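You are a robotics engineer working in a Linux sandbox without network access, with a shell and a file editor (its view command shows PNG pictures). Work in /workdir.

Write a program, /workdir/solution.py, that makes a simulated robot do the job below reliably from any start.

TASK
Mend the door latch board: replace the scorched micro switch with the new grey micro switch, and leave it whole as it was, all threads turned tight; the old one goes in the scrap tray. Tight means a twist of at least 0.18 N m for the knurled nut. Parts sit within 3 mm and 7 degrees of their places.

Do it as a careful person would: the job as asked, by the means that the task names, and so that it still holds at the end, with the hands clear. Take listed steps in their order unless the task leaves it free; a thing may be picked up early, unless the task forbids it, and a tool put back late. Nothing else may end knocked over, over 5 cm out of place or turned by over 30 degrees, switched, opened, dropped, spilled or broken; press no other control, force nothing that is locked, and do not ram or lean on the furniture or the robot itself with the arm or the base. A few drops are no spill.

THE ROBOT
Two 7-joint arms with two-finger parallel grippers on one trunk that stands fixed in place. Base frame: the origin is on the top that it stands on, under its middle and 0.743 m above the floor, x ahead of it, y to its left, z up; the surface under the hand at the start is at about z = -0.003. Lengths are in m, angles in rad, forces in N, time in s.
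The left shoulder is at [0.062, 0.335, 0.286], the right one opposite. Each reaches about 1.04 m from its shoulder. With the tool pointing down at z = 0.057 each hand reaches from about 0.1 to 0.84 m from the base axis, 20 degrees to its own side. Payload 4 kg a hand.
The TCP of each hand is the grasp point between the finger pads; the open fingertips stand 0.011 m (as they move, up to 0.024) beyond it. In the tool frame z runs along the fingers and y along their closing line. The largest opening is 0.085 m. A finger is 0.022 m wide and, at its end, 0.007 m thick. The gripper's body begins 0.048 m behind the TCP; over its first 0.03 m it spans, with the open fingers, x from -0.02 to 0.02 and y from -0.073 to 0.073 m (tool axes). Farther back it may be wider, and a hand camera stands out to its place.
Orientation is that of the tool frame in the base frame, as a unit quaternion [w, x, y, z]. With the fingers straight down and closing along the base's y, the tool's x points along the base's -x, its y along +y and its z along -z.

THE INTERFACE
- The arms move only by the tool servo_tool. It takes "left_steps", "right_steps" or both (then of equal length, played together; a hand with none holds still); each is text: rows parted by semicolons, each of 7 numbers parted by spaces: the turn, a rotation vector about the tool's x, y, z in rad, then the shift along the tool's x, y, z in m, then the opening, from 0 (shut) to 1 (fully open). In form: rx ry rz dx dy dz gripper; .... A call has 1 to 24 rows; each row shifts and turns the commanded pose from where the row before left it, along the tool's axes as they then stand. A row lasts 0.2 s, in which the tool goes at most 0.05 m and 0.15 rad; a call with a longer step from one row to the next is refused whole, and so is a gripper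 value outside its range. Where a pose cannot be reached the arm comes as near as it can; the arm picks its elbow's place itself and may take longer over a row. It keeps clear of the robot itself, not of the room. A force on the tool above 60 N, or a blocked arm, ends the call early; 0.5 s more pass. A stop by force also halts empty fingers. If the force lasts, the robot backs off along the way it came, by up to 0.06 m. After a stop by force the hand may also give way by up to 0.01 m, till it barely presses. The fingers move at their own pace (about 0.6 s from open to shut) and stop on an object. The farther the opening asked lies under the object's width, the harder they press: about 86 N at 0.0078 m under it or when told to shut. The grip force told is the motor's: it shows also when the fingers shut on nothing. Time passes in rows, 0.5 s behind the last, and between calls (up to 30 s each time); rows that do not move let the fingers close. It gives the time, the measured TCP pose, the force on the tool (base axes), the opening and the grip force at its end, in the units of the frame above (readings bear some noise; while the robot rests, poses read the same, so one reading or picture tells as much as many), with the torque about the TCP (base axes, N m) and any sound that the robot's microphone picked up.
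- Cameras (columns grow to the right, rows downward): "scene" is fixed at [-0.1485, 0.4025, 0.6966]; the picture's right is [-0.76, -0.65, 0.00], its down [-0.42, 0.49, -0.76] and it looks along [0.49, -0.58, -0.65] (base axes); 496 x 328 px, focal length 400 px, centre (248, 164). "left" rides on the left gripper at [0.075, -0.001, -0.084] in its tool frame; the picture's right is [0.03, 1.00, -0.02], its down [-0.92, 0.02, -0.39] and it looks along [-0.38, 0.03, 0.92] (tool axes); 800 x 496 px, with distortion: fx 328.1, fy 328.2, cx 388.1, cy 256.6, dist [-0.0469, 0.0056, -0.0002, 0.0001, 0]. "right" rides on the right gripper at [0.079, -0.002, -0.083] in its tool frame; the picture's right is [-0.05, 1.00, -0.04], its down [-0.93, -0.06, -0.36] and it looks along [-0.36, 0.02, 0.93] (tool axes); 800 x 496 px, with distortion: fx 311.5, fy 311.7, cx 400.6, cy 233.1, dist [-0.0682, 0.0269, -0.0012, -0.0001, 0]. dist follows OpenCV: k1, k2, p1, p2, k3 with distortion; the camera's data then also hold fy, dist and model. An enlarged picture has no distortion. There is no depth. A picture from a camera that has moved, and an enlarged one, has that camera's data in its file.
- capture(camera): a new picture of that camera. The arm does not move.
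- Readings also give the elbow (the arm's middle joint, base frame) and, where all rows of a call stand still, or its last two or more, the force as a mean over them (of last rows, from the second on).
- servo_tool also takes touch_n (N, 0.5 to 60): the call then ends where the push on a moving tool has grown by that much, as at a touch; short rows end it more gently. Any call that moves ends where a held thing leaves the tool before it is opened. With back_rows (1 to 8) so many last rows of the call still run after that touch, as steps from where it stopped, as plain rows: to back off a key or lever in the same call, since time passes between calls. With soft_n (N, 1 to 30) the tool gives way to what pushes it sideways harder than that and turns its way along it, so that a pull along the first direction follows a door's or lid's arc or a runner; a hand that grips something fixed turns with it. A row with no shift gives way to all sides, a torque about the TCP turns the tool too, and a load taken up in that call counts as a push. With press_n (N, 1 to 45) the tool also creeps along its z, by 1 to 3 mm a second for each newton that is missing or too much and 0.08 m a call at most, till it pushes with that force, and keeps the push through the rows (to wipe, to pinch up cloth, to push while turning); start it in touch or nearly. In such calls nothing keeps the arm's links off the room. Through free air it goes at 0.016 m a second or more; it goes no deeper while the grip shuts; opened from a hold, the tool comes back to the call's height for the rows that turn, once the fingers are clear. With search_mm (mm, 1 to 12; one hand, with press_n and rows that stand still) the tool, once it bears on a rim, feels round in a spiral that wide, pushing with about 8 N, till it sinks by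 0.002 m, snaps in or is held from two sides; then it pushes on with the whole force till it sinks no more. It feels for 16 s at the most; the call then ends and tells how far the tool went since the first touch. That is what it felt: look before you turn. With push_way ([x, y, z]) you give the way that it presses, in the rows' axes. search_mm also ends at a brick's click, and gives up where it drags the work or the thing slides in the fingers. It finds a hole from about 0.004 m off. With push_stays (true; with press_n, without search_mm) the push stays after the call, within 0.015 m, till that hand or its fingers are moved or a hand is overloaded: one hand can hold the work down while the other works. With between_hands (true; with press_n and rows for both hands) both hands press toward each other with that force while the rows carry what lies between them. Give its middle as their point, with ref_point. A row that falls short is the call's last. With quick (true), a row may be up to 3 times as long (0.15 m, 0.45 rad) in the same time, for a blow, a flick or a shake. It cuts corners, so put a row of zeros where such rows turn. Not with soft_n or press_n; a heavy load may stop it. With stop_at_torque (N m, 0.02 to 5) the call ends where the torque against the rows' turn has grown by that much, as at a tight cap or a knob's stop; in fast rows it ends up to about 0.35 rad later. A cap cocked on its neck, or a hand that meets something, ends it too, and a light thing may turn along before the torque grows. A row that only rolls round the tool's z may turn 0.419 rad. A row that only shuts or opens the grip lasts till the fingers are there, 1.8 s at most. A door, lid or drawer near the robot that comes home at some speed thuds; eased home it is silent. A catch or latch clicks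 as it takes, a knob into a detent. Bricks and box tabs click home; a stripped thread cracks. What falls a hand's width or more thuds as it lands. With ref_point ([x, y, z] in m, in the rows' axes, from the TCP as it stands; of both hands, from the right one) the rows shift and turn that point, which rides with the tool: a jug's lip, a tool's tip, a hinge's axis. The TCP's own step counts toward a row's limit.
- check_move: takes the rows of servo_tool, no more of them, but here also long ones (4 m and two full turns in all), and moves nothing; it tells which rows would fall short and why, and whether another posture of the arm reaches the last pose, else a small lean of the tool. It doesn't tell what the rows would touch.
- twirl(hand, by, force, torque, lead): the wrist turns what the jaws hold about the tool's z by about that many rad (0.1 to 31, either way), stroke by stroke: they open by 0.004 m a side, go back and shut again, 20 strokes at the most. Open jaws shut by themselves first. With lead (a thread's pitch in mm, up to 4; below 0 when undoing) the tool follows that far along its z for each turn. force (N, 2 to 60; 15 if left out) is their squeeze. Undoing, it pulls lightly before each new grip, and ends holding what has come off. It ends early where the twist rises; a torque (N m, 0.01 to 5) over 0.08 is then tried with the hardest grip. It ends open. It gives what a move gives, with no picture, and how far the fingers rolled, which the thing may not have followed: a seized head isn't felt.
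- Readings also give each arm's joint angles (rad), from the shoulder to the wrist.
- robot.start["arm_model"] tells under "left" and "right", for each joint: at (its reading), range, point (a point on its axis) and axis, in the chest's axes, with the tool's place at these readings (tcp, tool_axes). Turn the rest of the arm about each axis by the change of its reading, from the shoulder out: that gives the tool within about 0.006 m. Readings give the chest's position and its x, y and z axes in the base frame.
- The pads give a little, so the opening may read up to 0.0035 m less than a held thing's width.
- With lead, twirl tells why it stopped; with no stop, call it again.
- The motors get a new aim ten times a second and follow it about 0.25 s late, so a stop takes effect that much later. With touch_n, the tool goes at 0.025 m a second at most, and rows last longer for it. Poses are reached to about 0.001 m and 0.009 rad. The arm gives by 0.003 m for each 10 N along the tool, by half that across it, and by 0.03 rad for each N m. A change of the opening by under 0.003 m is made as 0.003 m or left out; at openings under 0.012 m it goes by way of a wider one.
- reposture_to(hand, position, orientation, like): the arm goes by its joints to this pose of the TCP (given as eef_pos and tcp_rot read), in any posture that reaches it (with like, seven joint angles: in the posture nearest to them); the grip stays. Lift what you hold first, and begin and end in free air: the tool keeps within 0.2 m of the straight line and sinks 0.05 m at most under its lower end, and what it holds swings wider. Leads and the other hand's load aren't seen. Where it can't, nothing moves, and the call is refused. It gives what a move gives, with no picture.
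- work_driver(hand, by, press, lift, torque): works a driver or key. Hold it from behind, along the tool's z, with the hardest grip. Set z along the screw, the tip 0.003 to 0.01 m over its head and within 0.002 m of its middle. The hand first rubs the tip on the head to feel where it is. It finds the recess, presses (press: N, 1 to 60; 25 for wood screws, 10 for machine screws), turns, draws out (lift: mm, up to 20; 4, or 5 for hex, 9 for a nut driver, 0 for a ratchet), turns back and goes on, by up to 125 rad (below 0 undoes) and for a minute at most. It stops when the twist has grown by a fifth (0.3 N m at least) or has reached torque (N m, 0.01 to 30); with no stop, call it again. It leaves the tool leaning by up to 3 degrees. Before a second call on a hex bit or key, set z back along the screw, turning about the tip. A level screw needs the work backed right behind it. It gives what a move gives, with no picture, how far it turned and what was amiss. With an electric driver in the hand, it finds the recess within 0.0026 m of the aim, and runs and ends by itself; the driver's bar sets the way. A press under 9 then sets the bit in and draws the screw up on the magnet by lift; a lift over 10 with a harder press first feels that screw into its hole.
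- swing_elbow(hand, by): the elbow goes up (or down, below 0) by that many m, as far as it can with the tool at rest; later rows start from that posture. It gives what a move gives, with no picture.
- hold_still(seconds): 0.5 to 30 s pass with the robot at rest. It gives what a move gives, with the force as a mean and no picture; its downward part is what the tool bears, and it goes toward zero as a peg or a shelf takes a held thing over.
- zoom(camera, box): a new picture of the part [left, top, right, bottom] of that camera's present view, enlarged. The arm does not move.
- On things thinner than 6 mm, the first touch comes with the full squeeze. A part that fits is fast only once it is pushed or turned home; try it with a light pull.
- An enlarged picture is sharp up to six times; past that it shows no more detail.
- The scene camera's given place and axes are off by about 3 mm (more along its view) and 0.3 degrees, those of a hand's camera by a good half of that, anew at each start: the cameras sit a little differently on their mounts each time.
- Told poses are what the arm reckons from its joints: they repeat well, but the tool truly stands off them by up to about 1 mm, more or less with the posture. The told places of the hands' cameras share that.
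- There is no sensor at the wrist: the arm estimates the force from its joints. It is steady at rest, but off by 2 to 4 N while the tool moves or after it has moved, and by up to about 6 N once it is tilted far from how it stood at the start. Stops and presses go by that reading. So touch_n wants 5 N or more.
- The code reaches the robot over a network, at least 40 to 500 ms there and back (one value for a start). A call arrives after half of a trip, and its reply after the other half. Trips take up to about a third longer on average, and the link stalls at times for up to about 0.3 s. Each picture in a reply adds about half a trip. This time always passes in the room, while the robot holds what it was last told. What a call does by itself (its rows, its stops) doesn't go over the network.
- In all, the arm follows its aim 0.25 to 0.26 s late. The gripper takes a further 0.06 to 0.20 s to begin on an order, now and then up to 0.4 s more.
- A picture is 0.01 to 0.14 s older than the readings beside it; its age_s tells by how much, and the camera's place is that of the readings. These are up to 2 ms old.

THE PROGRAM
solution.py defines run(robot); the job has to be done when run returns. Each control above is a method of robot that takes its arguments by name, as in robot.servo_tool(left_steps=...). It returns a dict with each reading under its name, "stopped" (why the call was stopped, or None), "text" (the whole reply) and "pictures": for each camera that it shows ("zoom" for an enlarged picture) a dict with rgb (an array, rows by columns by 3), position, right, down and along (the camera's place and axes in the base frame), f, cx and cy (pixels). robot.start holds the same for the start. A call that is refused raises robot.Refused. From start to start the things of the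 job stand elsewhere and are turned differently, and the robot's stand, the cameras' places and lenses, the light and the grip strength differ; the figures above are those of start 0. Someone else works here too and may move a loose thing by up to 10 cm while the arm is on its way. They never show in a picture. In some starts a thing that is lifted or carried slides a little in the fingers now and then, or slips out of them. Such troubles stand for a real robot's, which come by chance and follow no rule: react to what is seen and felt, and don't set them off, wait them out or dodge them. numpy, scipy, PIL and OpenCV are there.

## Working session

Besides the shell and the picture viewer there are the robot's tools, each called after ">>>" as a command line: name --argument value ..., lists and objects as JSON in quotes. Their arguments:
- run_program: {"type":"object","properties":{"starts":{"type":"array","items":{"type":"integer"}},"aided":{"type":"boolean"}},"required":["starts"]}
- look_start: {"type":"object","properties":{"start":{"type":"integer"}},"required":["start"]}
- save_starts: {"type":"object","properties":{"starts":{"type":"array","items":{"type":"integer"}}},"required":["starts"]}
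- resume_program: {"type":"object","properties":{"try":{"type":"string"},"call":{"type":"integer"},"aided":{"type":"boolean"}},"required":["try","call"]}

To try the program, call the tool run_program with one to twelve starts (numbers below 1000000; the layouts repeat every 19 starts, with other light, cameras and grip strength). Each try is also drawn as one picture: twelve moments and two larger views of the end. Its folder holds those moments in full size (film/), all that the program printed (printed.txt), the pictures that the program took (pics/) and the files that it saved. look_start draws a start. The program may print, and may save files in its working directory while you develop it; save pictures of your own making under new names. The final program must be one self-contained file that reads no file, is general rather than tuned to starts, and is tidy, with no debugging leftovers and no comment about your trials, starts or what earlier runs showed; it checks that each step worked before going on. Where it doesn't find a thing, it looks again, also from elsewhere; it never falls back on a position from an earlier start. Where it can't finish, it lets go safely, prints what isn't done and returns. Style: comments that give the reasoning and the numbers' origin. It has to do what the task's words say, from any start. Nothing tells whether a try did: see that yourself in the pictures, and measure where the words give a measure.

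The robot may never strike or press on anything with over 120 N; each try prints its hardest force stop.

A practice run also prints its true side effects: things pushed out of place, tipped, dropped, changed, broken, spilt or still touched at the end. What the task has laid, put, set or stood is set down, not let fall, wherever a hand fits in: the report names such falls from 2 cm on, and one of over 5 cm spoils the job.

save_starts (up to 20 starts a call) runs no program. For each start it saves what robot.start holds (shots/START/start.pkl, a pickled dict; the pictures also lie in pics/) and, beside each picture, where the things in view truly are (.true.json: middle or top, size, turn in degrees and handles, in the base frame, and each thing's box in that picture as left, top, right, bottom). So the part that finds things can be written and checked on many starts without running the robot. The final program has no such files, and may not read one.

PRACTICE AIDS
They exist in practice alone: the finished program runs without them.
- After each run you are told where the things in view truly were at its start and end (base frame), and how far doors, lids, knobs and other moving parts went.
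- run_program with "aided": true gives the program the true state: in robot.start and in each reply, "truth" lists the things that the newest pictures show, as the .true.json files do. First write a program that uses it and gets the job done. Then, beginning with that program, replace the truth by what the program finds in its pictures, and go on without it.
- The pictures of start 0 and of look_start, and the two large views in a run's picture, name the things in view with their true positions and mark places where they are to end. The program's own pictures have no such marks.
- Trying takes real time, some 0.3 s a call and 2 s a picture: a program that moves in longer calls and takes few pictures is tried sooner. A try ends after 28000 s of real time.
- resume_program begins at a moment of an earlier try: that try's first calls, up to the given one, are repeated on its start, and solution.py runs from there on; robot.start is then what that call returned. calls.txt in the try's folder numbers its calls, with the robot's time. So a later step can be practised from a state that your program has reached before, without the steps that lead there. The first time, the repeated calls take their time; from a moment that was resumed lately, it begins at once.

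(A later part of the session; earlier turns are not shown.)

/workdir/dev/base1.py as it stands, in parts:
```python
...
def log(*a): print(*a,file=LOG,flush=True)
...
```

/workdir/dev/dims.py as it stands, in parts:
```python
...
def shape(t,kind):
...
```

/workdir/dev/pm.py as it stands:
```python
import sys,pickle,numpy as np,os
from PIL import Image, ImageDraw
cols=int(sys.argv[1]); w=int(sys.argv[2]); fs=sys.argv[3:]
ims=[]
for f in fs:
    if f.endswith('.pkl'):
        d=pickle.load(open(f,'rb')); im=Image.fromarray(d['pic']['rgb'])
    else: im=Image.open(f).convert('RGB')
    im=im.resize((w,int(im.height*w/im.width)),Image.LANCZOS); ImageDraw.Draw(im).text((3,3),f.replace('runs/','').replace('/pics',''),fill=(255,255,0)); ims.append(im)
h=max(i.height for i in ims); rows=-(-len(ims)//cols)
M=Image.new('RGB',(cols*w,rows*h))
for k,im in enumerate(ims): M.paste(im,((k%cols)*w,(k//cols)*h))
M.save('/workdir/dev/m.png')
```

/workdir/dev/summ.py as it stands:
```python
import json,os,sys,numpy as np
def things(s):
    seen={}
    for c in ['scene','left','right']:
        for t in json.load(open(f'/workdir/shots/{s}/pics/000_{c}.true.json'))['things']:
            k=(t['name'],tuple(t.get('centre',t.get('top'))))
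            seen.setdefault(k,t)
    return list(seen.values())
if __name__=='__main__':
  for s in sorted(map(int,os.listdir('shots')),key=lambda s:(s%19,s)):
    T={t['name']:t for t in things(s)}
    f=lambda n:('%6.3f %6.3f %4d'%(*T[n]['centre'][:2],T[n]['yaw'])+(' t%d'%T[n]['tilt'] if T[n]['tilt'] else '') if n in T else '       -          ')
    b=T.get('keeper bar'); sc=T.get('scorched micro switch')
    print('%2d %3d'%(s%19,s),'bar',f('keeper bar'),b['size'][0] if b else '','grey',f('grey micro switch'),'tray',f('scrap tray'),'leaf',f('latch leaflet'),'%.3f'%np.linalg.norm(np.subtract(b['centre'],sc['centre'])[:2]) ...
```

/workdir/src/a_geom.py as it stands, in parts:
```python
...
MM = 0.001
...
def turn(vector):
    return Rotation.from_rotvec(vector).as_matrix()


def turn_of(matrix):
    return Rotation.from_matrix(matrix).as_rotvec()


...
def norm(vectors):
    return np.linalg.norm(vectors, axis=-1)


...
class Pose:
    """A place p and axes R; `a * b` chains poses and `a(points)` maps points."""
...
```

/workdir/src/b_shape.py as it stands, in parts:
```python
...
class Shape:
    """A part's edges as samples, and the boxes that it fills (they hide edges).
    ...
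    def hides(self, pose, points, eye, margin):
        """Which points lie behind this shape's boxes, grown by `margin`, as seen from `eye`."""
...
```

```bash
cd /workdir && ls runs runs/009_start4 runs/008_start3 runs/005_start3 && cat solution.py | tail -40 && python3 dev/pm.py 3 620 runs/009_start{4,5,6,7,8,15}/p*surveyL*.pkl | head -1; ls runs/009_start*/*survey*
```

```text
runs:
003_start0
004_start3
005_start3
006_start3
007_start3
008_start3
009_start15
009_start4
009_start5
009_start6
009_start7
009_start8

runs/005_start3:
calls.txt
film
film.png
log.txt
p01_board.pkl
p02_boardc.pkl
p03_board.pkl
p04_boardc.pkl
p05_board.pkl
p06_boardc.pkl
p07_spare.pkl
p08_spare.pkl
p09_nut.pkl
p10_nutup.pkl
p11_nut.pkl
p12_nutup.pkl
p13_stud.pkl
p14_stud.pkl
p15_bar.pkl
p16_open.pkl
p17_open.pkl
p18_open.pkl
p19_old.pkl
p20_oldup.pkl
p21_pins.pkl
p22_pins.pkl
p23_pins.pkl
pics
printed.txt
solution.py

runs/008_start3:
calls.txt
film
film.png
log.txt
p01_nut.pkl
p02_nut.pkl
p03_nutup.pkl
p04_nut.pkl
p05_nut.pkl
p06_nutup.pkl
p07_stud.pkl
p08_stud.pkl
p09_stud.pkl
p10_stud.pkl
p11_bar.pkl
p12_barpark.pkl
p13_open.pkl
p14_open.pkl
p15_open.pkl
p16_old.pkl
p17_oldup.pkl
p18_pins.pkl
p19_pins.pkl
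p20_pins.pkl
pics
printed.txt
solution.py

runs/009_start4:
calls.txt
film
film.png
log.txt
p01_surveyR.pkl
p02_fingR.pkl
p03_surveyL.pkl
p04_surveyL.pkl
p05_fingL.pkl
p06_fingL1.pkl
p07_fingL2.pkl
p08_surveyL.pkl
p09_surveyL.pkl
pics
printed.txt
scenezoom.pkl
solution.py
start.pkl
        rows=[];Rc=R0
        for i in range(n):
            rows.append([*(rv/n),*(Rc.T@(p-p0)/n),s.g]); Rc=Rc@Rot.from_rotvec(rv/n).as_matrix()
        for i in range(0,n,24):
            if s.rows(rows[i:i+24],**k)['stopped']: break
        if np.linalg.norm(s.pose()[0]-s.p)>0.008 or Rot.from_matrix(s.pose()[1].T@s.R).magnitude()>0.05: s.show('SHORT'); raise SystemError('short')
        if not quiet or s.last['stopped']: s.show('go '+S(np.round(p,4).tolist()))
        return s.last
    def grip(s,g):
        s.g=g; s.rows([[0]*6+[g]]*2); s.show('grip %.2f'%g)
    def roll(s,a):
        n=int(np.ceil(abs(a)/0.4)); s.rows([[0,0,a/n,0,0,0,s.g]]*n)
    def pic(s,tag,box=None,*names):
        r=s.r.zoom(camera=s.n,box=box) if box else s.r.capture(camera=s.n)
        NP[0]+=1
        pickle.dump(dict(pic=list(r['pictures'].values())[0],pose=s.pose(),truth=r.get('truth'),w=s.last[s.n+'_gripper_width'],q=s.last[s.n+'_joint angles']),open('p%02d_%s.pkl'%(NP[0],tag),'wb'))
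        for t in r.get('truth',[]):
            if any(n in t['name'] for n in names): log('  T',t['name'],S(t['centre']),t['yaw'],t['tilt'],S(t['foot_top_z']))
        return r
def run(robot):
    L=H(robot,'left'); Rr=H(robot,'right')
    for h in (L,Rr):
        h.go([*h.p[:2],0.38],quiet=True)
    r=robot.zoom(camera='scene',box=[124,82,372,246]); pickle.dump(dict(pic=r['pictures']['zoom'],truth=r['truth']),open('scenezoom.pkl','wb'))
    pickle.dump(robot.start,open('start.pkl','wb'))
    Rr.go([0.36,-0.28,0.38]); Rr.pic('surveyR')
    Rr.pic('fingR',[205,255,595,480])
    a=2.0
    R=Rot.from_rotvec([0,a,0]).as_matrix()@np.diag([-1,-1,1.])
    p=np.array([0.06,-0.3287,0.2857])+0.4208*np.array([np.sin(-0.1),0,np.cos(-0.1)])+0.3144*np.array([np.sin(.8),0,np.cos(.8)])+0.3095*R[:,2]
    Rr.go([0.36,-0.30,0.5])
    try:
        Rr.last=robot.reposture_to(hand='right',position=p.tolist(),orientation=q_of(R),like=[0,-0.1,0,0.9,0,1.2,0]); Rr.sync(); Rr.show('park'); log(Rr.last['right_joint angles'])
    except robot.Refused as e: log('refused',e)
    h=L
    for x,y,a in ((0.36,0.2,180),(0.3,-0.1,-100),(0.45,-0.12,-20),(0.55,0.1,-30)):
        h.go([x,y,0.38],down(np.radians(a))); h.pic('surveyL'); log(h.last['left_joint angles'])
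        if a==-100:
            h.pic('fingL',[190,270,590,496])
            h.pic('fingL1',[160,315,294,440]);h.pic('fingL2',[470,315,604,440])
runs/009_start15/p01_surveyR.pkl
runs/009_start15/p03_surveyL.pkl
runs/009_start15/p04_surveyL.pkl
runs/009_start15/p08_surveyL.pkl
runs/009_start15/p09_surveyL.pkl
runs/009_start4/p01_surveyR.pkl
runs/009_start4/p03_surveyL.pkl
runs/009_start4/p04_surveyL.pkl
runs/009_start4/p08_surveyL.pkl
runs/009_start4/p09_surveyL.pkl
runs/009_start5/p01_surveyR.pkl
runs/009_start5/p03_surveyL.pkl
runs/009_start5/p04_surveyL.pkl
runs/009_start5/p08_surveyL.pkl
runs/009_start5/p09_surveyL.pkl
runs/009_start6/p01_surveyR.pkl
runs/009_start6/p03_surveyL.pkl
runs/009_start6/p04_surveyL.pkl
runs/009_start6/p08_surveyL.pkl
runs/009_start6/p09_surveyL.pkl
runs/009_start7/p01_surveyR.pkl
runs/009_start7/p03_surveyL.pkl
runs/009_start7/p04_surveyL.pkl
runs/009_start7/p08_surveyL.pkl
runs/009_start7/p09_surveyL.pkl
runs/009_start8/p01_surveyR.pkl
runs/009_start8/p03_surveyL.pkl
runs/009_start8/p04_surveyL.pkl
runs/009_start8/p08_surveyL.pkl
runs/009_start8/p09_surveyL.pkl
```

View /workdir/dev/m.png

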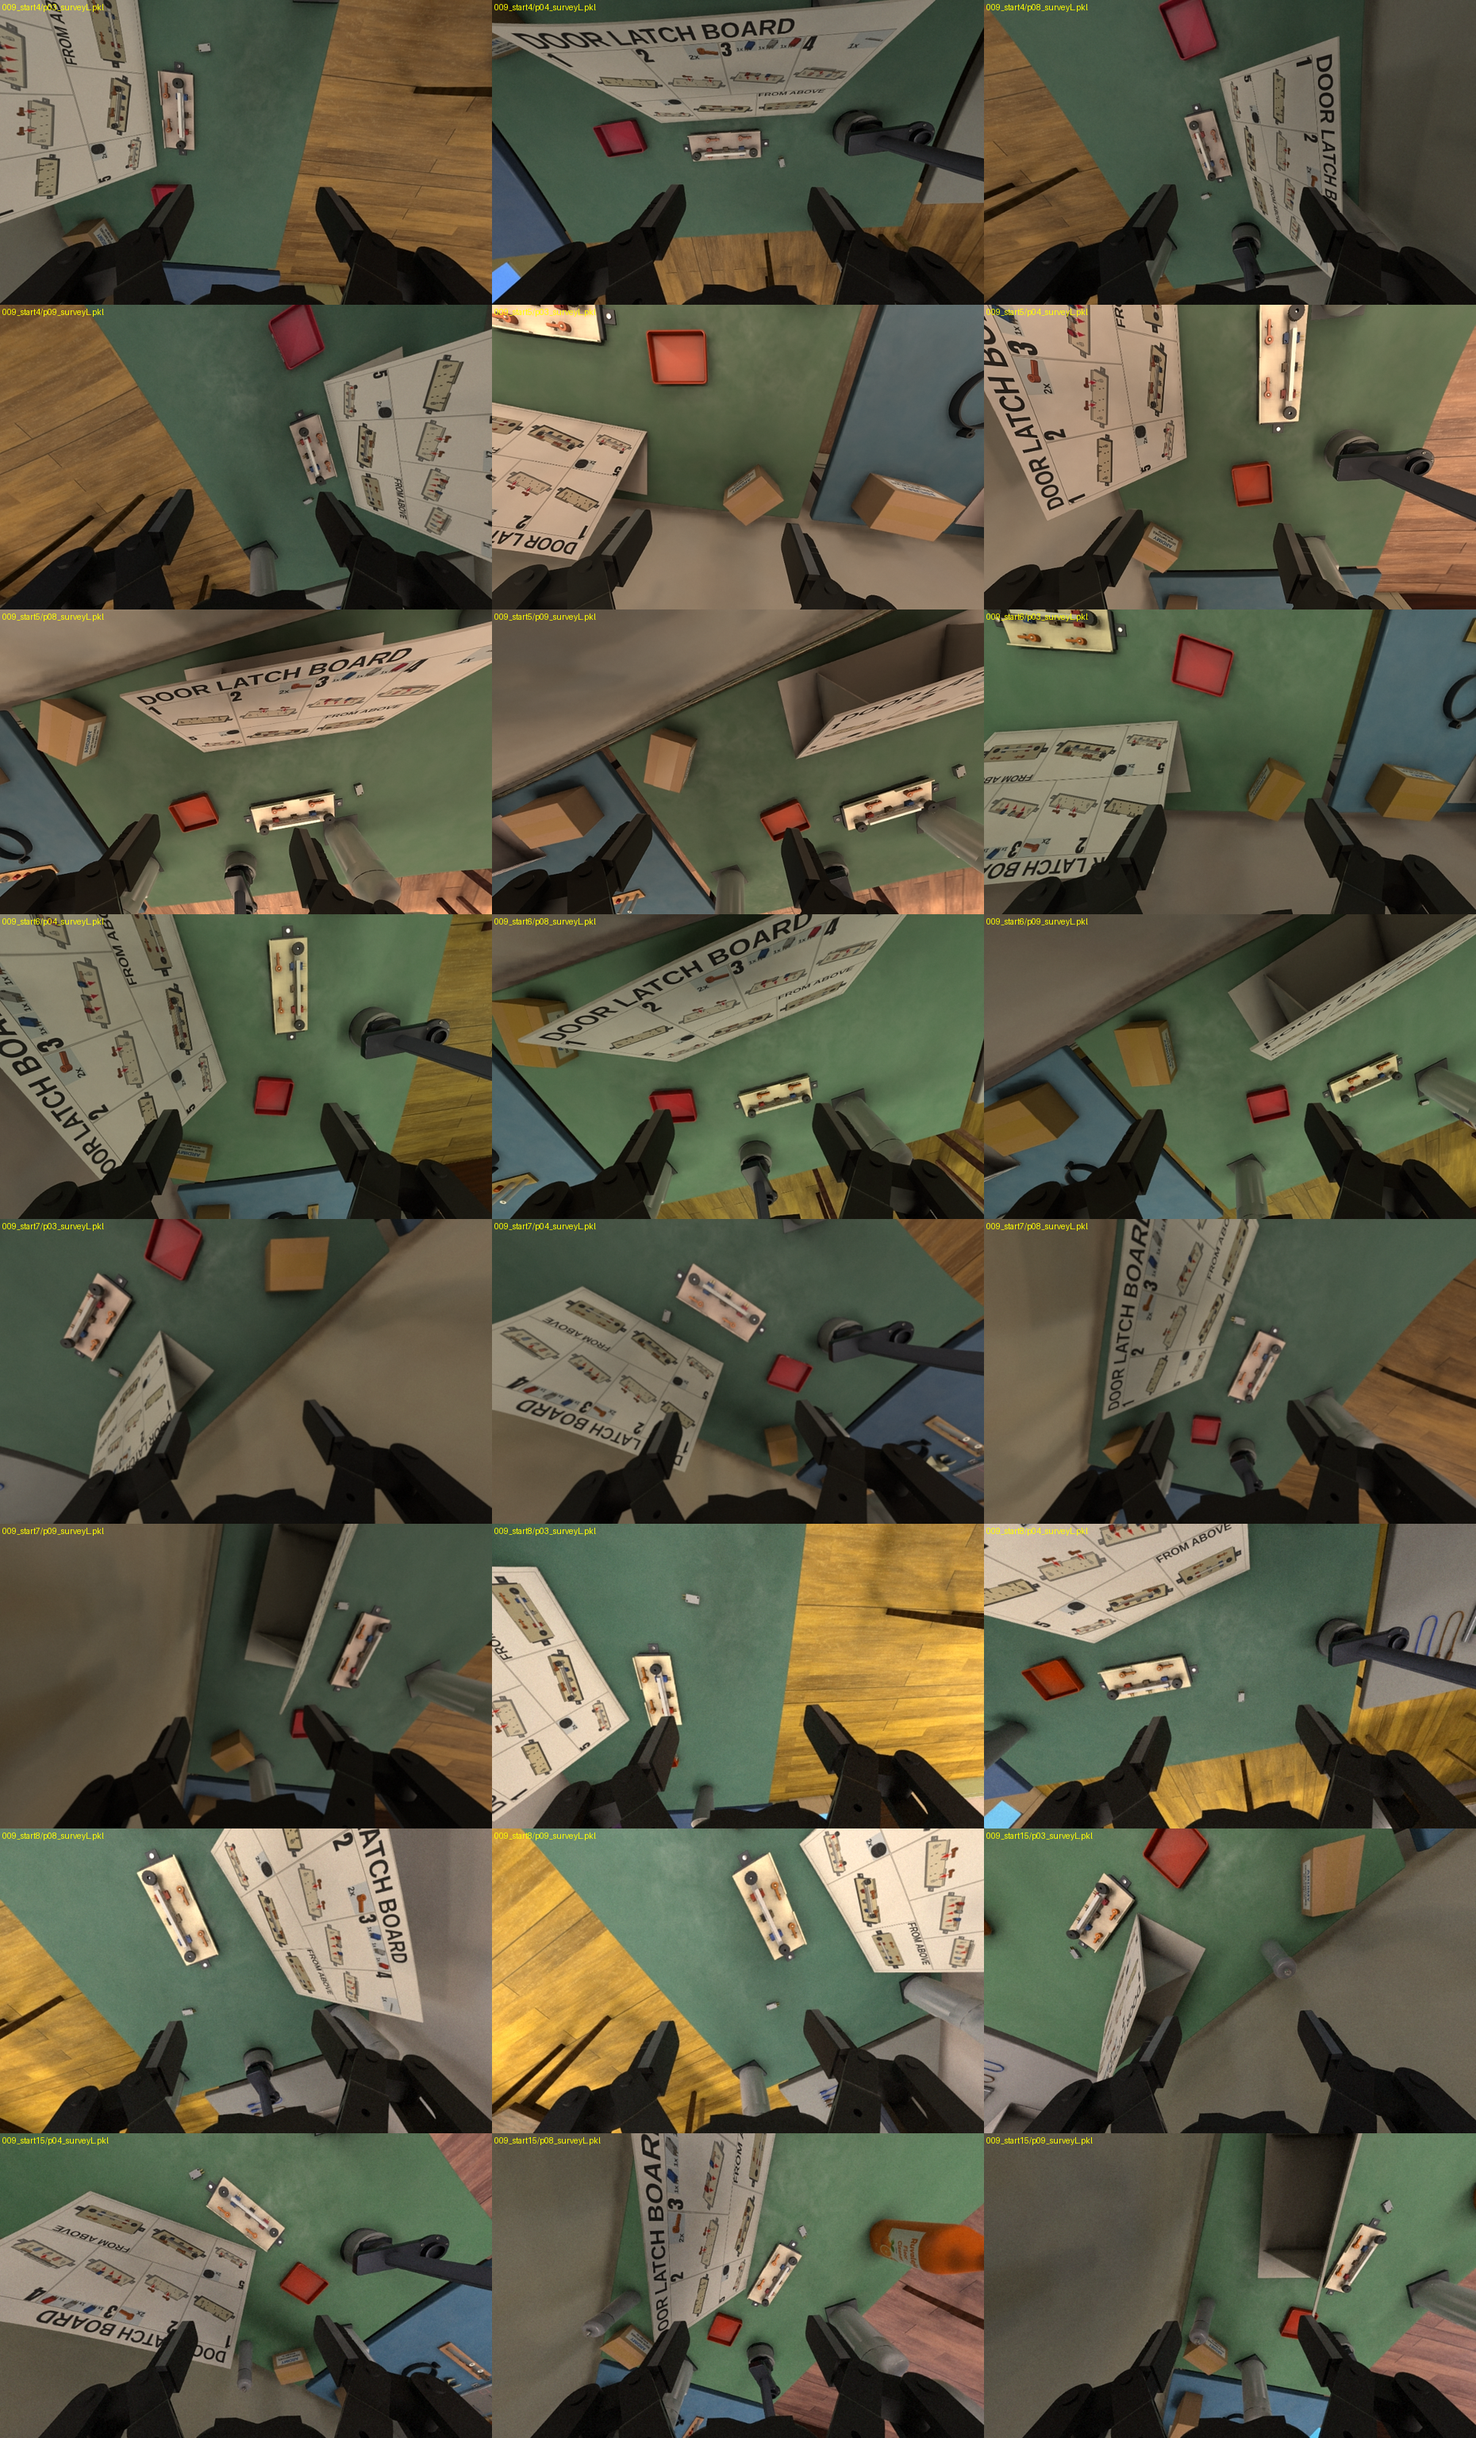

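```bash
cd /workdir && python3 dev/pm.py 3 520 runs/008_start3/p{01,03,07,11,12,13,16,17,18}*.pkl runs/005_start3/p0{2,7,8}*.pkl && python3 dev/summ.py | awk '$2<19'
```

```text
 0   0 bar  0.210 -0.115  -88 0.169 grey  0.119 -0.171   -8 tray  0.264  0.134  -97 leaf  0.505 -0.094  -95 0.004
 1   1 bar  0.228 -0.166  -86 0.171 grey  0.127 -0.244   37 tray  0.289  0.103  -85 leaf  0.468 -0.263  -97 0.004
 2   2 bar  0.233 -0.156  -49 0.181 grey  0.237  0.016  111 tray        -           leaf  0.509 -0.024  -38 0.004
 3   3 bar  0.265 -0.167  -84 0.19 grey  0.154 -0.155 -150 tray  0.292  0.098  -84 leaf  0.548 -0.096  -77 0.005
 4   4 bar  0.374  0.008  175 0.178 grey  0.214  0.072  -83 tray  0.665 -0.075 -179 leaf  0.318 -0.180  175 0.005
 5   5 bar  0.159 -0.200  -91 0.196 grey  0.199 -0.387 -170 tray  0.240  0.075  -85 leaf  0.481 -0.226  -96 0.005
 6   6 bar  0.183 -0.130  -94 0.17 grey -0.016 -0.291   75 tray  0.274  0.142 -107 leaf  0.498 -0.139  -88 0.004
 7   7 bar  0.286 -0.176  -48 0.188 grey  0.450 -0.176   52 tray  0.155  0.075  -35 leaf  0.550 -0.091  -46 0.004
 8   8 bar  0.534  0.003  177 0.196 grey  0.292  0.112 -104 tray        -           leaf  0.434 -0.268 -170 0.005
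 9   9 bar  0.226 -0.207  -91 0.172 grey  0.342 -0.176 -151 tray  0.302  0.051  -87 leaf  0.531 -0.112 -100 
10  10 bar  0.246 -0.043  -86 0.169 grey  0.319  0.062   90 tray  0.304  0.226 -100 leaf  0.493 -0.143  -94 0.004
11  11 bar  0.260 -0.153  -85 0.178 grey  0.341 -0.052  168 tray  0.295  0.149  -95 leaf  0.566 -0.117  -84 0.004
12  12 bar  0.364  0.091 -174 0.173 grey  0.546  0.052  175 tray  0.644  0.060 -168 leaf  0.488 -0.172 -167 0.004
13  13 bar  0.235  0.127 -141 0.184 grey  0.392  0.138  -90 tray  0.480  0.232 -139 leaf  0.408 -0.076 -141 0.005
14  14 bar  0.448  0.047 -179 0.168 grey  0.277  0.160  164 tray  0.739 -0.010  178 leaf  0.442 -0.275 -178 0.004
15  15 bar  0.290 -0.162  -50 0.17 grey  0.395 -0.276 -170 tray        -           leaf  0.534 -0.093  -32 0.004
16  16 bar  0.272 -0.200  -91 0.173 grey  0.373 -0.023  -64 tray  0.337  0.090  -92 leaf  0.531 -0.239  -86 0.005
17  17 bar  0.234 -0.062  -88 0.181 grey  0.323 -0.079  147 tray  0.308  0.208  -87 leaf  0.503 -0.120  -79 0.004
18  18 bar  0.215 -0.100  -85 0.171 grey  0.117 -0.207 -110 tray  0.249  0.160  -81 leaf  0.520 -0.178  -84 0.004
```

View /workdir/dev/m.png

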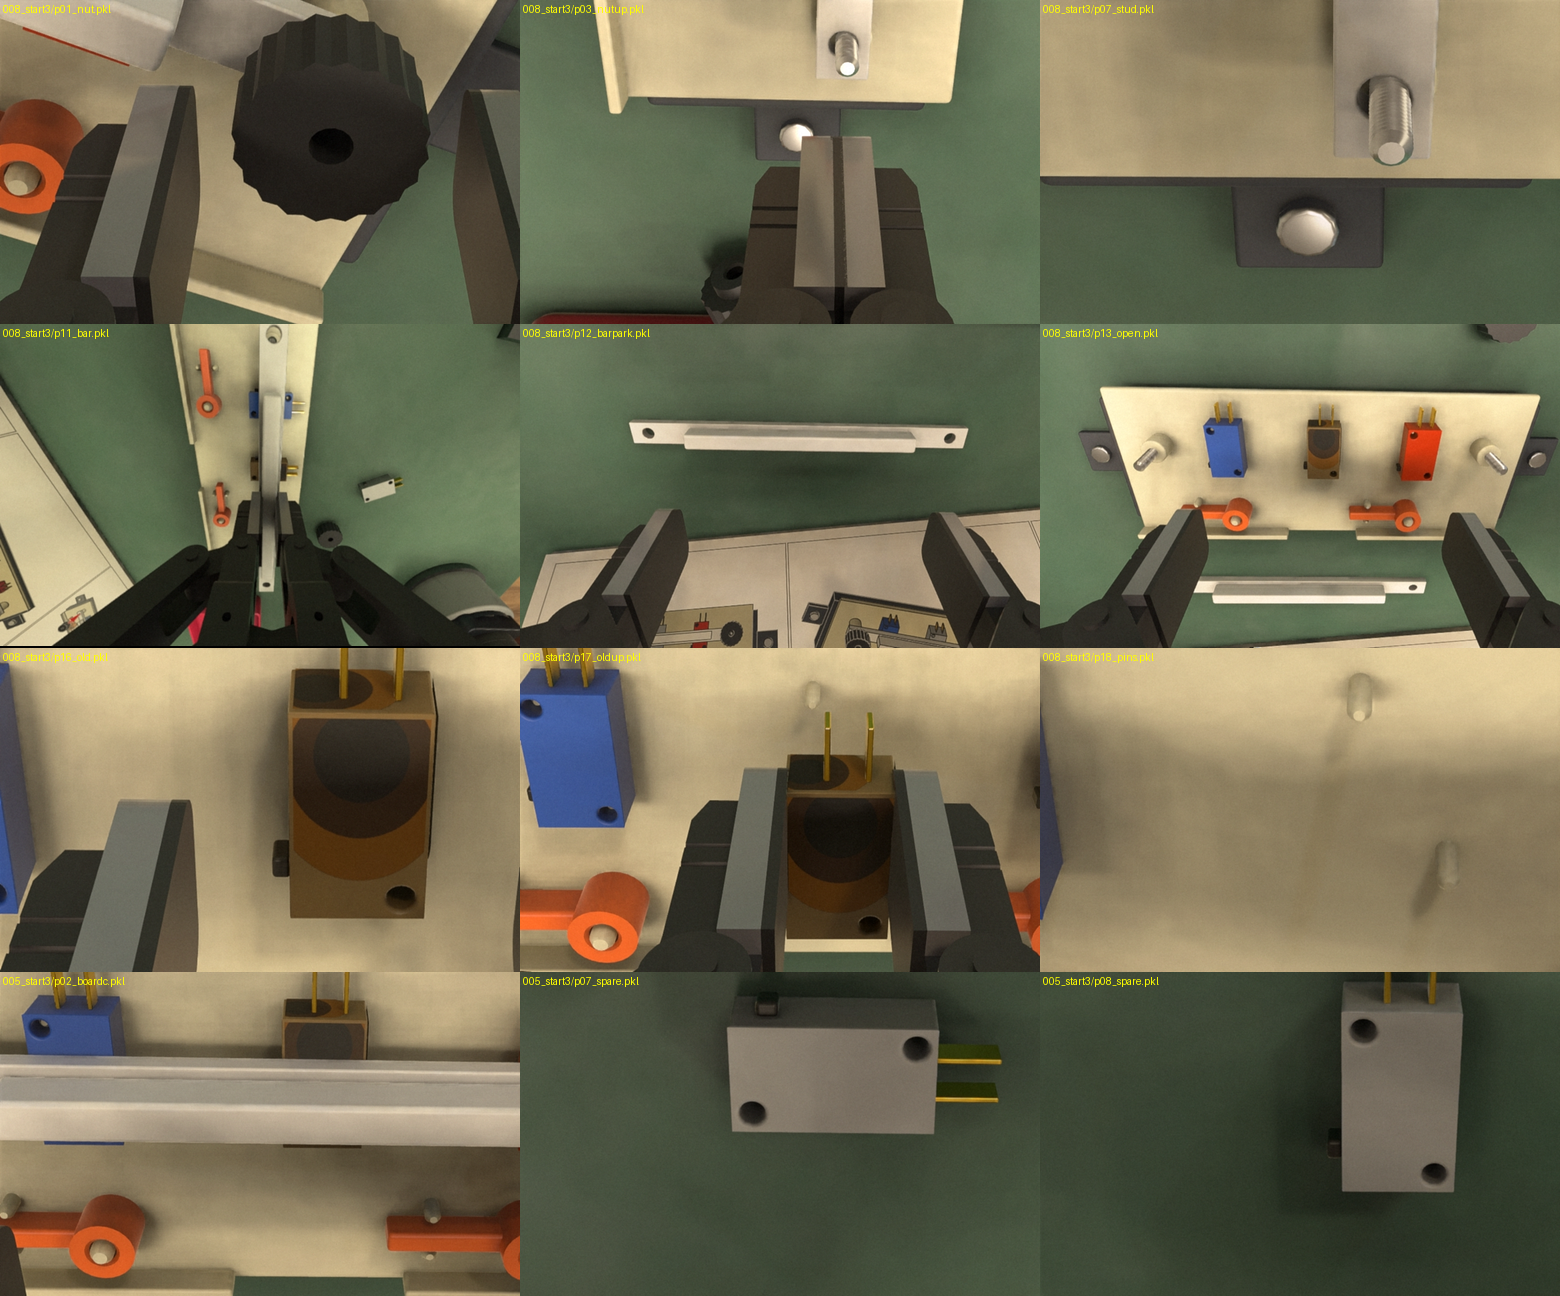

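```bash
cd /workdir
cat > src/c_view.py <<'E'


# ---------------------------------------------------------------- pictures

class View:
    """A picture and its camera. A hand's views also know the tool's pose and its fingers."""

    def __init__(self, picture):
        self.rgb = np.asarray(picture["rgb"], np.float32)
        self.size = np.array(self.rgb.shape[1::-1])
        axes = np.column_stack([picture["right"], picture["down"], picture["along"]])
        self.camera = Pose(picture["position"], turn(turn_of(axes)))
        self.focal = np.array([picture["f"], picture.get("fy") or picture["f"]])
        self.centre = np.array([picture["cx"], picture["cy"]]) - 0.5    # told from the corner
        self.distortion = picture.get("dist")
        self.tool, self.fingers = Pose(), Shape()
        self.blurs = {}

    def project(self, points):
        """Pixels of points; those behind the camera or far to its side land off the picture."""
        local = (points - self.camera.p) @ self.camera.R
        depth = np.maximum(local[..., 2], 1e-6)
        x, y = np.clip(local[..., 0] / depth, -2.2, 2.2), np.clip(local[..., 1] / depth, -2.2, 2.2)
        rr = x * x + y * y
        if self.distortion is not None:
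            k1, k2, p1, p2, k3 = self.distortion
            gain = np.where(rr < 4, 1 + rr * (k1 + rr * (k2 + rr * k3)), 2)
            x, y = (x * gain + 2 * p1 * x * y + p2 * (rr + 2 * x * x),
                    y * gain + 2 * p2 * x * y + p1 * (rr + 2 * y * y))
        return np.stack([x, y], axis=-1) * self.focal + self.centre

    def pixel_size(self, point):
        return norm(point - self.camera.p) / self.focal[0]

    def sees(self, points):
        pixels = self.project(points)
        inside = ((pixels > 3) & (pixels < self.size - 4)).all(-1)
        return inside & ~self.fingers.hides(self.tool, points, self.camera.p, 0.5 * MM)

    def read(self, image, points):
        """An image's values where the points appear; zero off the picture."""
        pixels = np.rint(self.project(points)).astype(int)
        kept = np.clip(pixels, 0, self.size - 1)
        values = image[kept[..., 1], kept[..., 0]]
        values[(kept != pixels).any(-1)] = 0
        return values

    def blurred(self, sigma):
        if sigma not in self.blurs:
            self.blurs[sigma] = cv2.GaussianBlur(self.rgb, (0, 0), sigma)
        return self.blurs[sigma]

    @functools.cached_property
    def mat(self):
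        """Where the bench's green mat shows. Its tint is the commonest green of this picture,
        so the light and the camera's colour cast do not matter."""
        tints = tint(self.blurred(1))
        green = (tints[..., 0] < -0.06) & (tints[..., 1] < -0.02) & (self.rgb[..., 1] > 30)
        if green.mean() < 0.01:
            return np.zeros(green.shape, np.uint8)
        usual = np.median(tints[green], axis=0)
        for window in (0.2, 0.1, 0.1):
            near = green & (norm(tints - usual) < window)
            usual = np.median(tints[near], axis=0) if near.any() else usual
        share = tints @ usual / (usual @ usual)        # 1 on the mat, 0 on anything grey
        aside = norm(tints - share[..., None] * usual) / norm(usual)
        mask = (share > 0.55) & (share < 1.7) & (aside < 0.35)
        return cv2.medianBlur(mask.astype(np.uint8), 5)

    def edges(self, pixels, normals, reach):
        """Offset (px) and strength of the likeliest edge along each normal, within reach."""
        step = 0.5 * 2 ** max(0, int(np.log2(reach / 4)))
        offsets = np.arange(-int(reach / step) - 3, int(reach / step) + 4) * step
        along = normals[:, ::-1] * [-1, 1]
        grid = (pixels[:, None, None] + offsets[:, None, None] * normals[:, None, None]
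                + np.arange(-4, 5, 2)[:, None] * step * along[:, None, None])
        grid = grid.astype(np.float32).reshape(len(pixels), -1, 2)
        colours = cv2.remap(self.blurred(2 * step), grid, None, cv2.INTER_LINEAR,
                            borderMode=cv2.BORDER_REPLICATE)
        profile = colours.reshape(len(pixels), len(offsets), -1, 3).mean(2)
        # A step counts against the brightness there, or the dark nut's edges would be lost.
        slope = norm(profile[:, 2:] - profile[:, :-2]) / np.sqrt(profile[:, 1:-1].mean(-1) + 5)
        before, here, after = slope[:, :-2], slope[:, 1:-1], slope[:, 2:]
        peaks = (here > before) & (here >= after)
        merit = peaks * np.minimum(here, 1.2) * np.exp(-(offsets[2:-2] / reach) ** 2)
        best = np.arange(len(pixels)), merit.argmax(1)
        bend = np.minimum(before - 2 * here + after, -1e-6)
        exact = offsets[2:-2] + peaks * step * (before - after) / (2 * bend)
        return exact[best], np.clip((here * peaks)[best] / 0.6 - 0.35, 0, 1)


def tint(rgb):
    """Log of red and of blue over green: colour without brightness."""
    logs = np.log(np.asarray(rgb) + 4.0)
    return logs[..., [0, 2]] - logs[..., [1]]
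E
sed -i '1i import functools' src/a_geom.py
cat > dev/lib.py <<'E'
import glob,pickle,json,time,sys
for _f in sorted(glob.glob('/workdir/src/*.py')): exec(compile(open(_f).read(),_f,'exec'))
np.set_printoptions(precision=4,suppress=True,linewidth=160)
def montage(ims,cols,w,name='/workdir/dev/m.png'):
    ims=[cv2.resize(np.clip(i,0,255).astype('u1'),(w,int(w*0.625)),interpolation=cv2.INTER_AREA) for i in ims]
    while len(ims)%cols: ims.append(ims[0]*0)
    cv2.imwrite(name,np.vstack([np.hstack(ims[k:k+cols]) for k in range(0,len(ims),cols)])[...,::-1])
E
cat > dev/t2.py <<'E'
from lib import *
ims=[]
for s in range(0,39):
    d=pickle.load(open(f'../shots/{s}/start.pkl','rb'))
    out=[]
    for c in ('scene','left','right'):
        v=View(d['pictures'][c]); m=v.mat>0
        out.append((np.median(tint(v.rgb)[m],0).round(2).tolist() if m.any() else None,round(m.mean(),2)))
        if c=='left' and s<36:
            im=v.rgb.copy(); im[m]=im[m]*0.5+[0,0,128]; ims.append(im)
    if s%3==0: print(s,[(None if a is None else ['%.2f'%x for x in a],float(b)) for a,b in out])
montage(ims,6,300)
print(d['pictures']['left'].keys(),d['pictures']['left']['right'],d['pictures']['left']['position'])
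E
cd dev && time python3 t2.py
```

```text
0 [(['-0.10', '-0.22'], 0.29), (['-0.16', '-0.32'], 0.22), (['-0.14', '-0.30'], 0.4)]
3 [(['-0.17', '-0.27'], 0.38), (['-0.18', '-0.32'], 0.41), (['-0.14', '-0.24'], 0.41)]
6 [(['-0.09', '-0.32'], 0.29), (['-0.22', '-0.33'], 0.16), (['-0.17', '-0.25'], 0.31)]
9 [(['-0.17', '-0.29'], 0.18), (['-0.11', '-0.26'], 0.23), (['-0.24', '-0.27'], 0.39)]
12 [(['-0.12', '-0.27'], 0.34), (['-0.13', '-0.21'], 0.4), (['-0.18', '-0.26'], 0.27)]
15 [(['-0.38', '-0.34'], 0.28), (['-0.26', '-0.30'], 0.32), (['-0.24', '-0.24'], 0.4)]
18 [(['-0.32', '-0.16'], 0.3), (['-0.36', '-0.21'], 0.35), (['-0.29', '-0.10'], 0.35)]
21 [(['-0.20', '-0.31'], 0.32), (['-0.17', '-0.22'], 0.29), (['-0.18', '-0.30'], 0.45)]
24 [(['-0.12', '-0.20'], 0.24), (['-0.28', '-0.32'], 0.34), (['-0.16', '-0.23'], 0.28)]
27 [(['-0.27', '-0.29'], 0.33), (['-0.20', '-0.25'], 0.48), (['-0.25', '-0.30'], 0.35)]
30 [(['-0.17', '-0.13'], 0.37), (['-0.23', '-0.19'], 0.34), (['-0.20', '-0.04'], 0.46)]
33 [(['-0.27', '-0.24'], 0.42), (['-0.26', '-0.25'], 0.39), (['-0.23', '-0.19'], 0.33)]
36 [(['-0.24', '-0.22'], 0.32), (['-0.20', '-0.29'], 0.39), (['-0.08', '-0.25'], 0.32)]
dict_keys(['position', 'right', 'down', 'along', 'f', 'cx', 'cy', 'fy', 'dist', 'model', 'age_s', 'rgb']) [0.003  0.9995 0.0307] [0.3781 0.078  0.4172]
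real	0m4.689s
user	0m4.224s
sys	0m0.515s
```

View /workdir/dev/m.png

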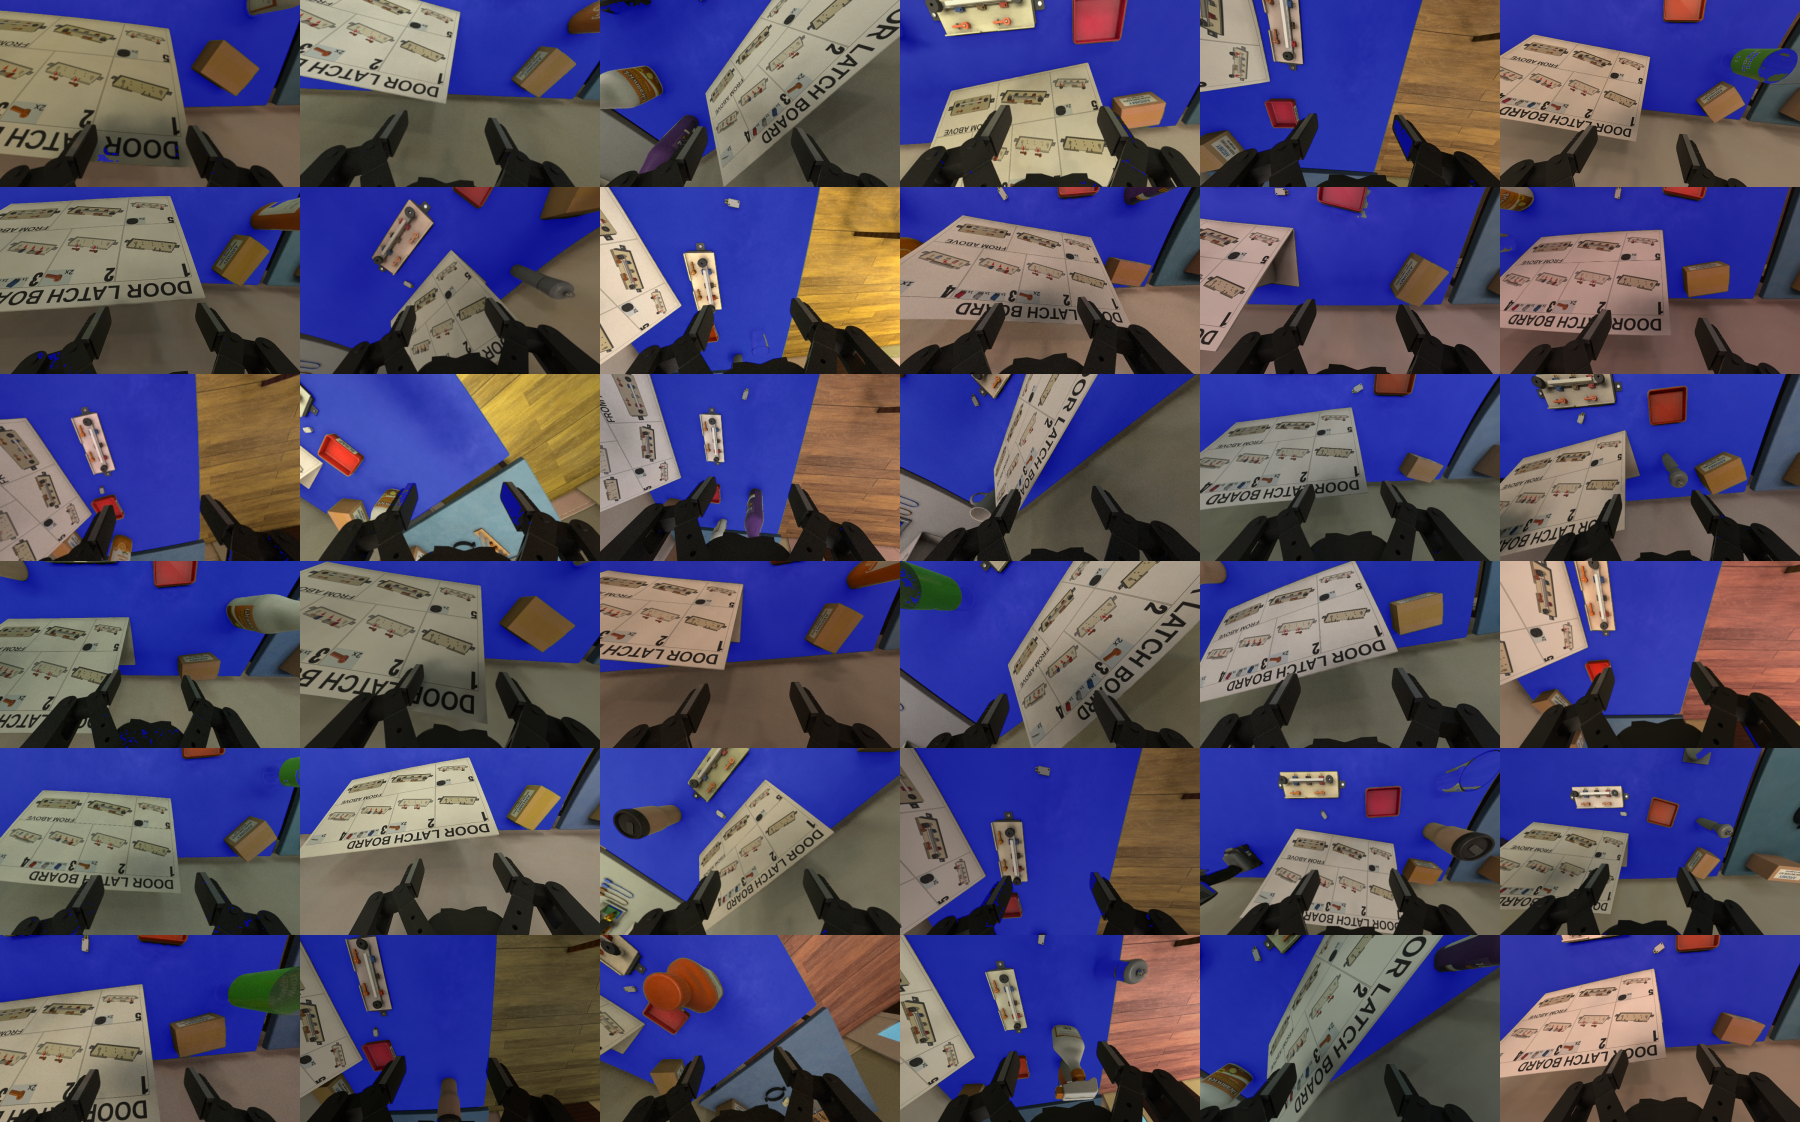

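```bash
cd /workdir/dev && cat > t2.py <<'E'
from lib import *
from summ import things
from collections import defaultdict
D=defaultdict(list); ims=[]
for s in list(range(39))+[44]:
    T=things(s); nuts=[t for t in T if 'nut' in t['name']]; tr=[t for t in T if 'tray' in t['name']]; sp=[t for t in T if 'grey' in t['name']]
    for t in T:
        if 'centre' in t and 'size' in t:
            f=lambda L: round(min([norm(np.subtract(t['centre'],n['centre'])[:2]) for n in L]+[9]),2)
            D[t['name']].append((s,t['size'],f(nuts),f(tr),f(sp)))
    for c in('left','right'):
        for t in json.load(open(f'/workdir/shots/{s}/pics/000_{c}.true.json'))['things']:
            if 'tumbler' in t['name'] or 'glass' in t['name']:
                v=View(pickle.load(open(f'../shots/{s}/start.pkl','rb'))['pictures'][c]); u=np.clip(v.project(np.array(t['centre'])).astype(int),[120,75],[680,421])
                g=np.log(v.blurred(1).mean(-1)+4); e=np.abs(g-cv2.GaussianBlur(g,(0,0),4))
                sl=np.s_[u[1]-75:u[1]+75,u[0]-120:u[0]+120]
                ims+=[v.rgb[sl]*1.4,np.dstack([e*3000,e*3000,(e>0.03)*255])[sl]]
for n,L in D.items(): print(n,len(L),L[0][1],'min d nut/tray/spare',min(x[2] for x in L),min(x[3] for x in L),min(x[4] for x in L))
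montage(ims[:24],6,280)
E
python3 t2.py
```

```text
cam lever 78 [0.036, 0.013, 0.011] min d nut/tray/spare 0.04 0.22 0.06
red micro switch 38 [0.034, 0.017, 0.01] min d nut/tray/spare 0.03 0.21 0.1
grey micro switch 40 [0.034, 0.017, 0.01] min d nut/tray/spare 0.08 0.1 0.0
blue micro switch 38 [0.034, 0.017, 0.01] min d nut/tray/spare 0.03 0.3 0.09
keeper bar 40 [0.169, 0.011, 0.015] min d nut/tray/spare 0.08 0.25 0.09
knurled nut 80 [0.023, 0.022, 0.015] min d nut/tray/spare 0.0 0.18 0.08
scorched micro switch 38 [0.034, 0.017, 0.01] min d nut/tray/spare 0.07 0.26 0.09
latch leaflet 40 [0.452, 0.207, 0.285] min d nut/tray/spare 0.19 0.28 0.13
switch carton 22 [0.133, 0.089, 0.069] min d nut/tray/spare 0.46 0.3 0.39
scrap tray 31 [0.116, 0.096, 0.027] min d nut/tray/spare 0.18 0.0 0.1
kitchen cleaner spray 9 [0.111, 0.058, 0.27] min d nut/tray/spare 0.17 0.24 0.31
tumbler 8 [0.08, 0.078, 0.092] min d nut/tray/spare 0.16 0.55 0.32
latte mug 5 [0.12, 0.084, 0.135] min d nut/tray/spare 0.16 0.5 0.17
cordless drill 4 [0.186, 0.075, 0.222] min d nut/tray/spare 0.21 0.67 0.34
bleach bottle 6 [0.088, 0.07, 0.266] min d nut/tray/spare 0.28 0.2 0.27
vinegar bottle 3 [0.076, 0.076, 0.273] min d nut/tray/spare 0.15 0.25 0.37
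cleaner bottle 6 [0.1, 0.062, 0.252] min d nut/tray/spare 0.17 0.18 0.22
pepper mill 5 [0.056, 0.056, 0.18] min d nut/tray/spare 0.14 0.18 0.21
travel mug 7 [0.082, 0.082, 0.175] min d nut/tray/spare 0.13 0.25 0.2
```

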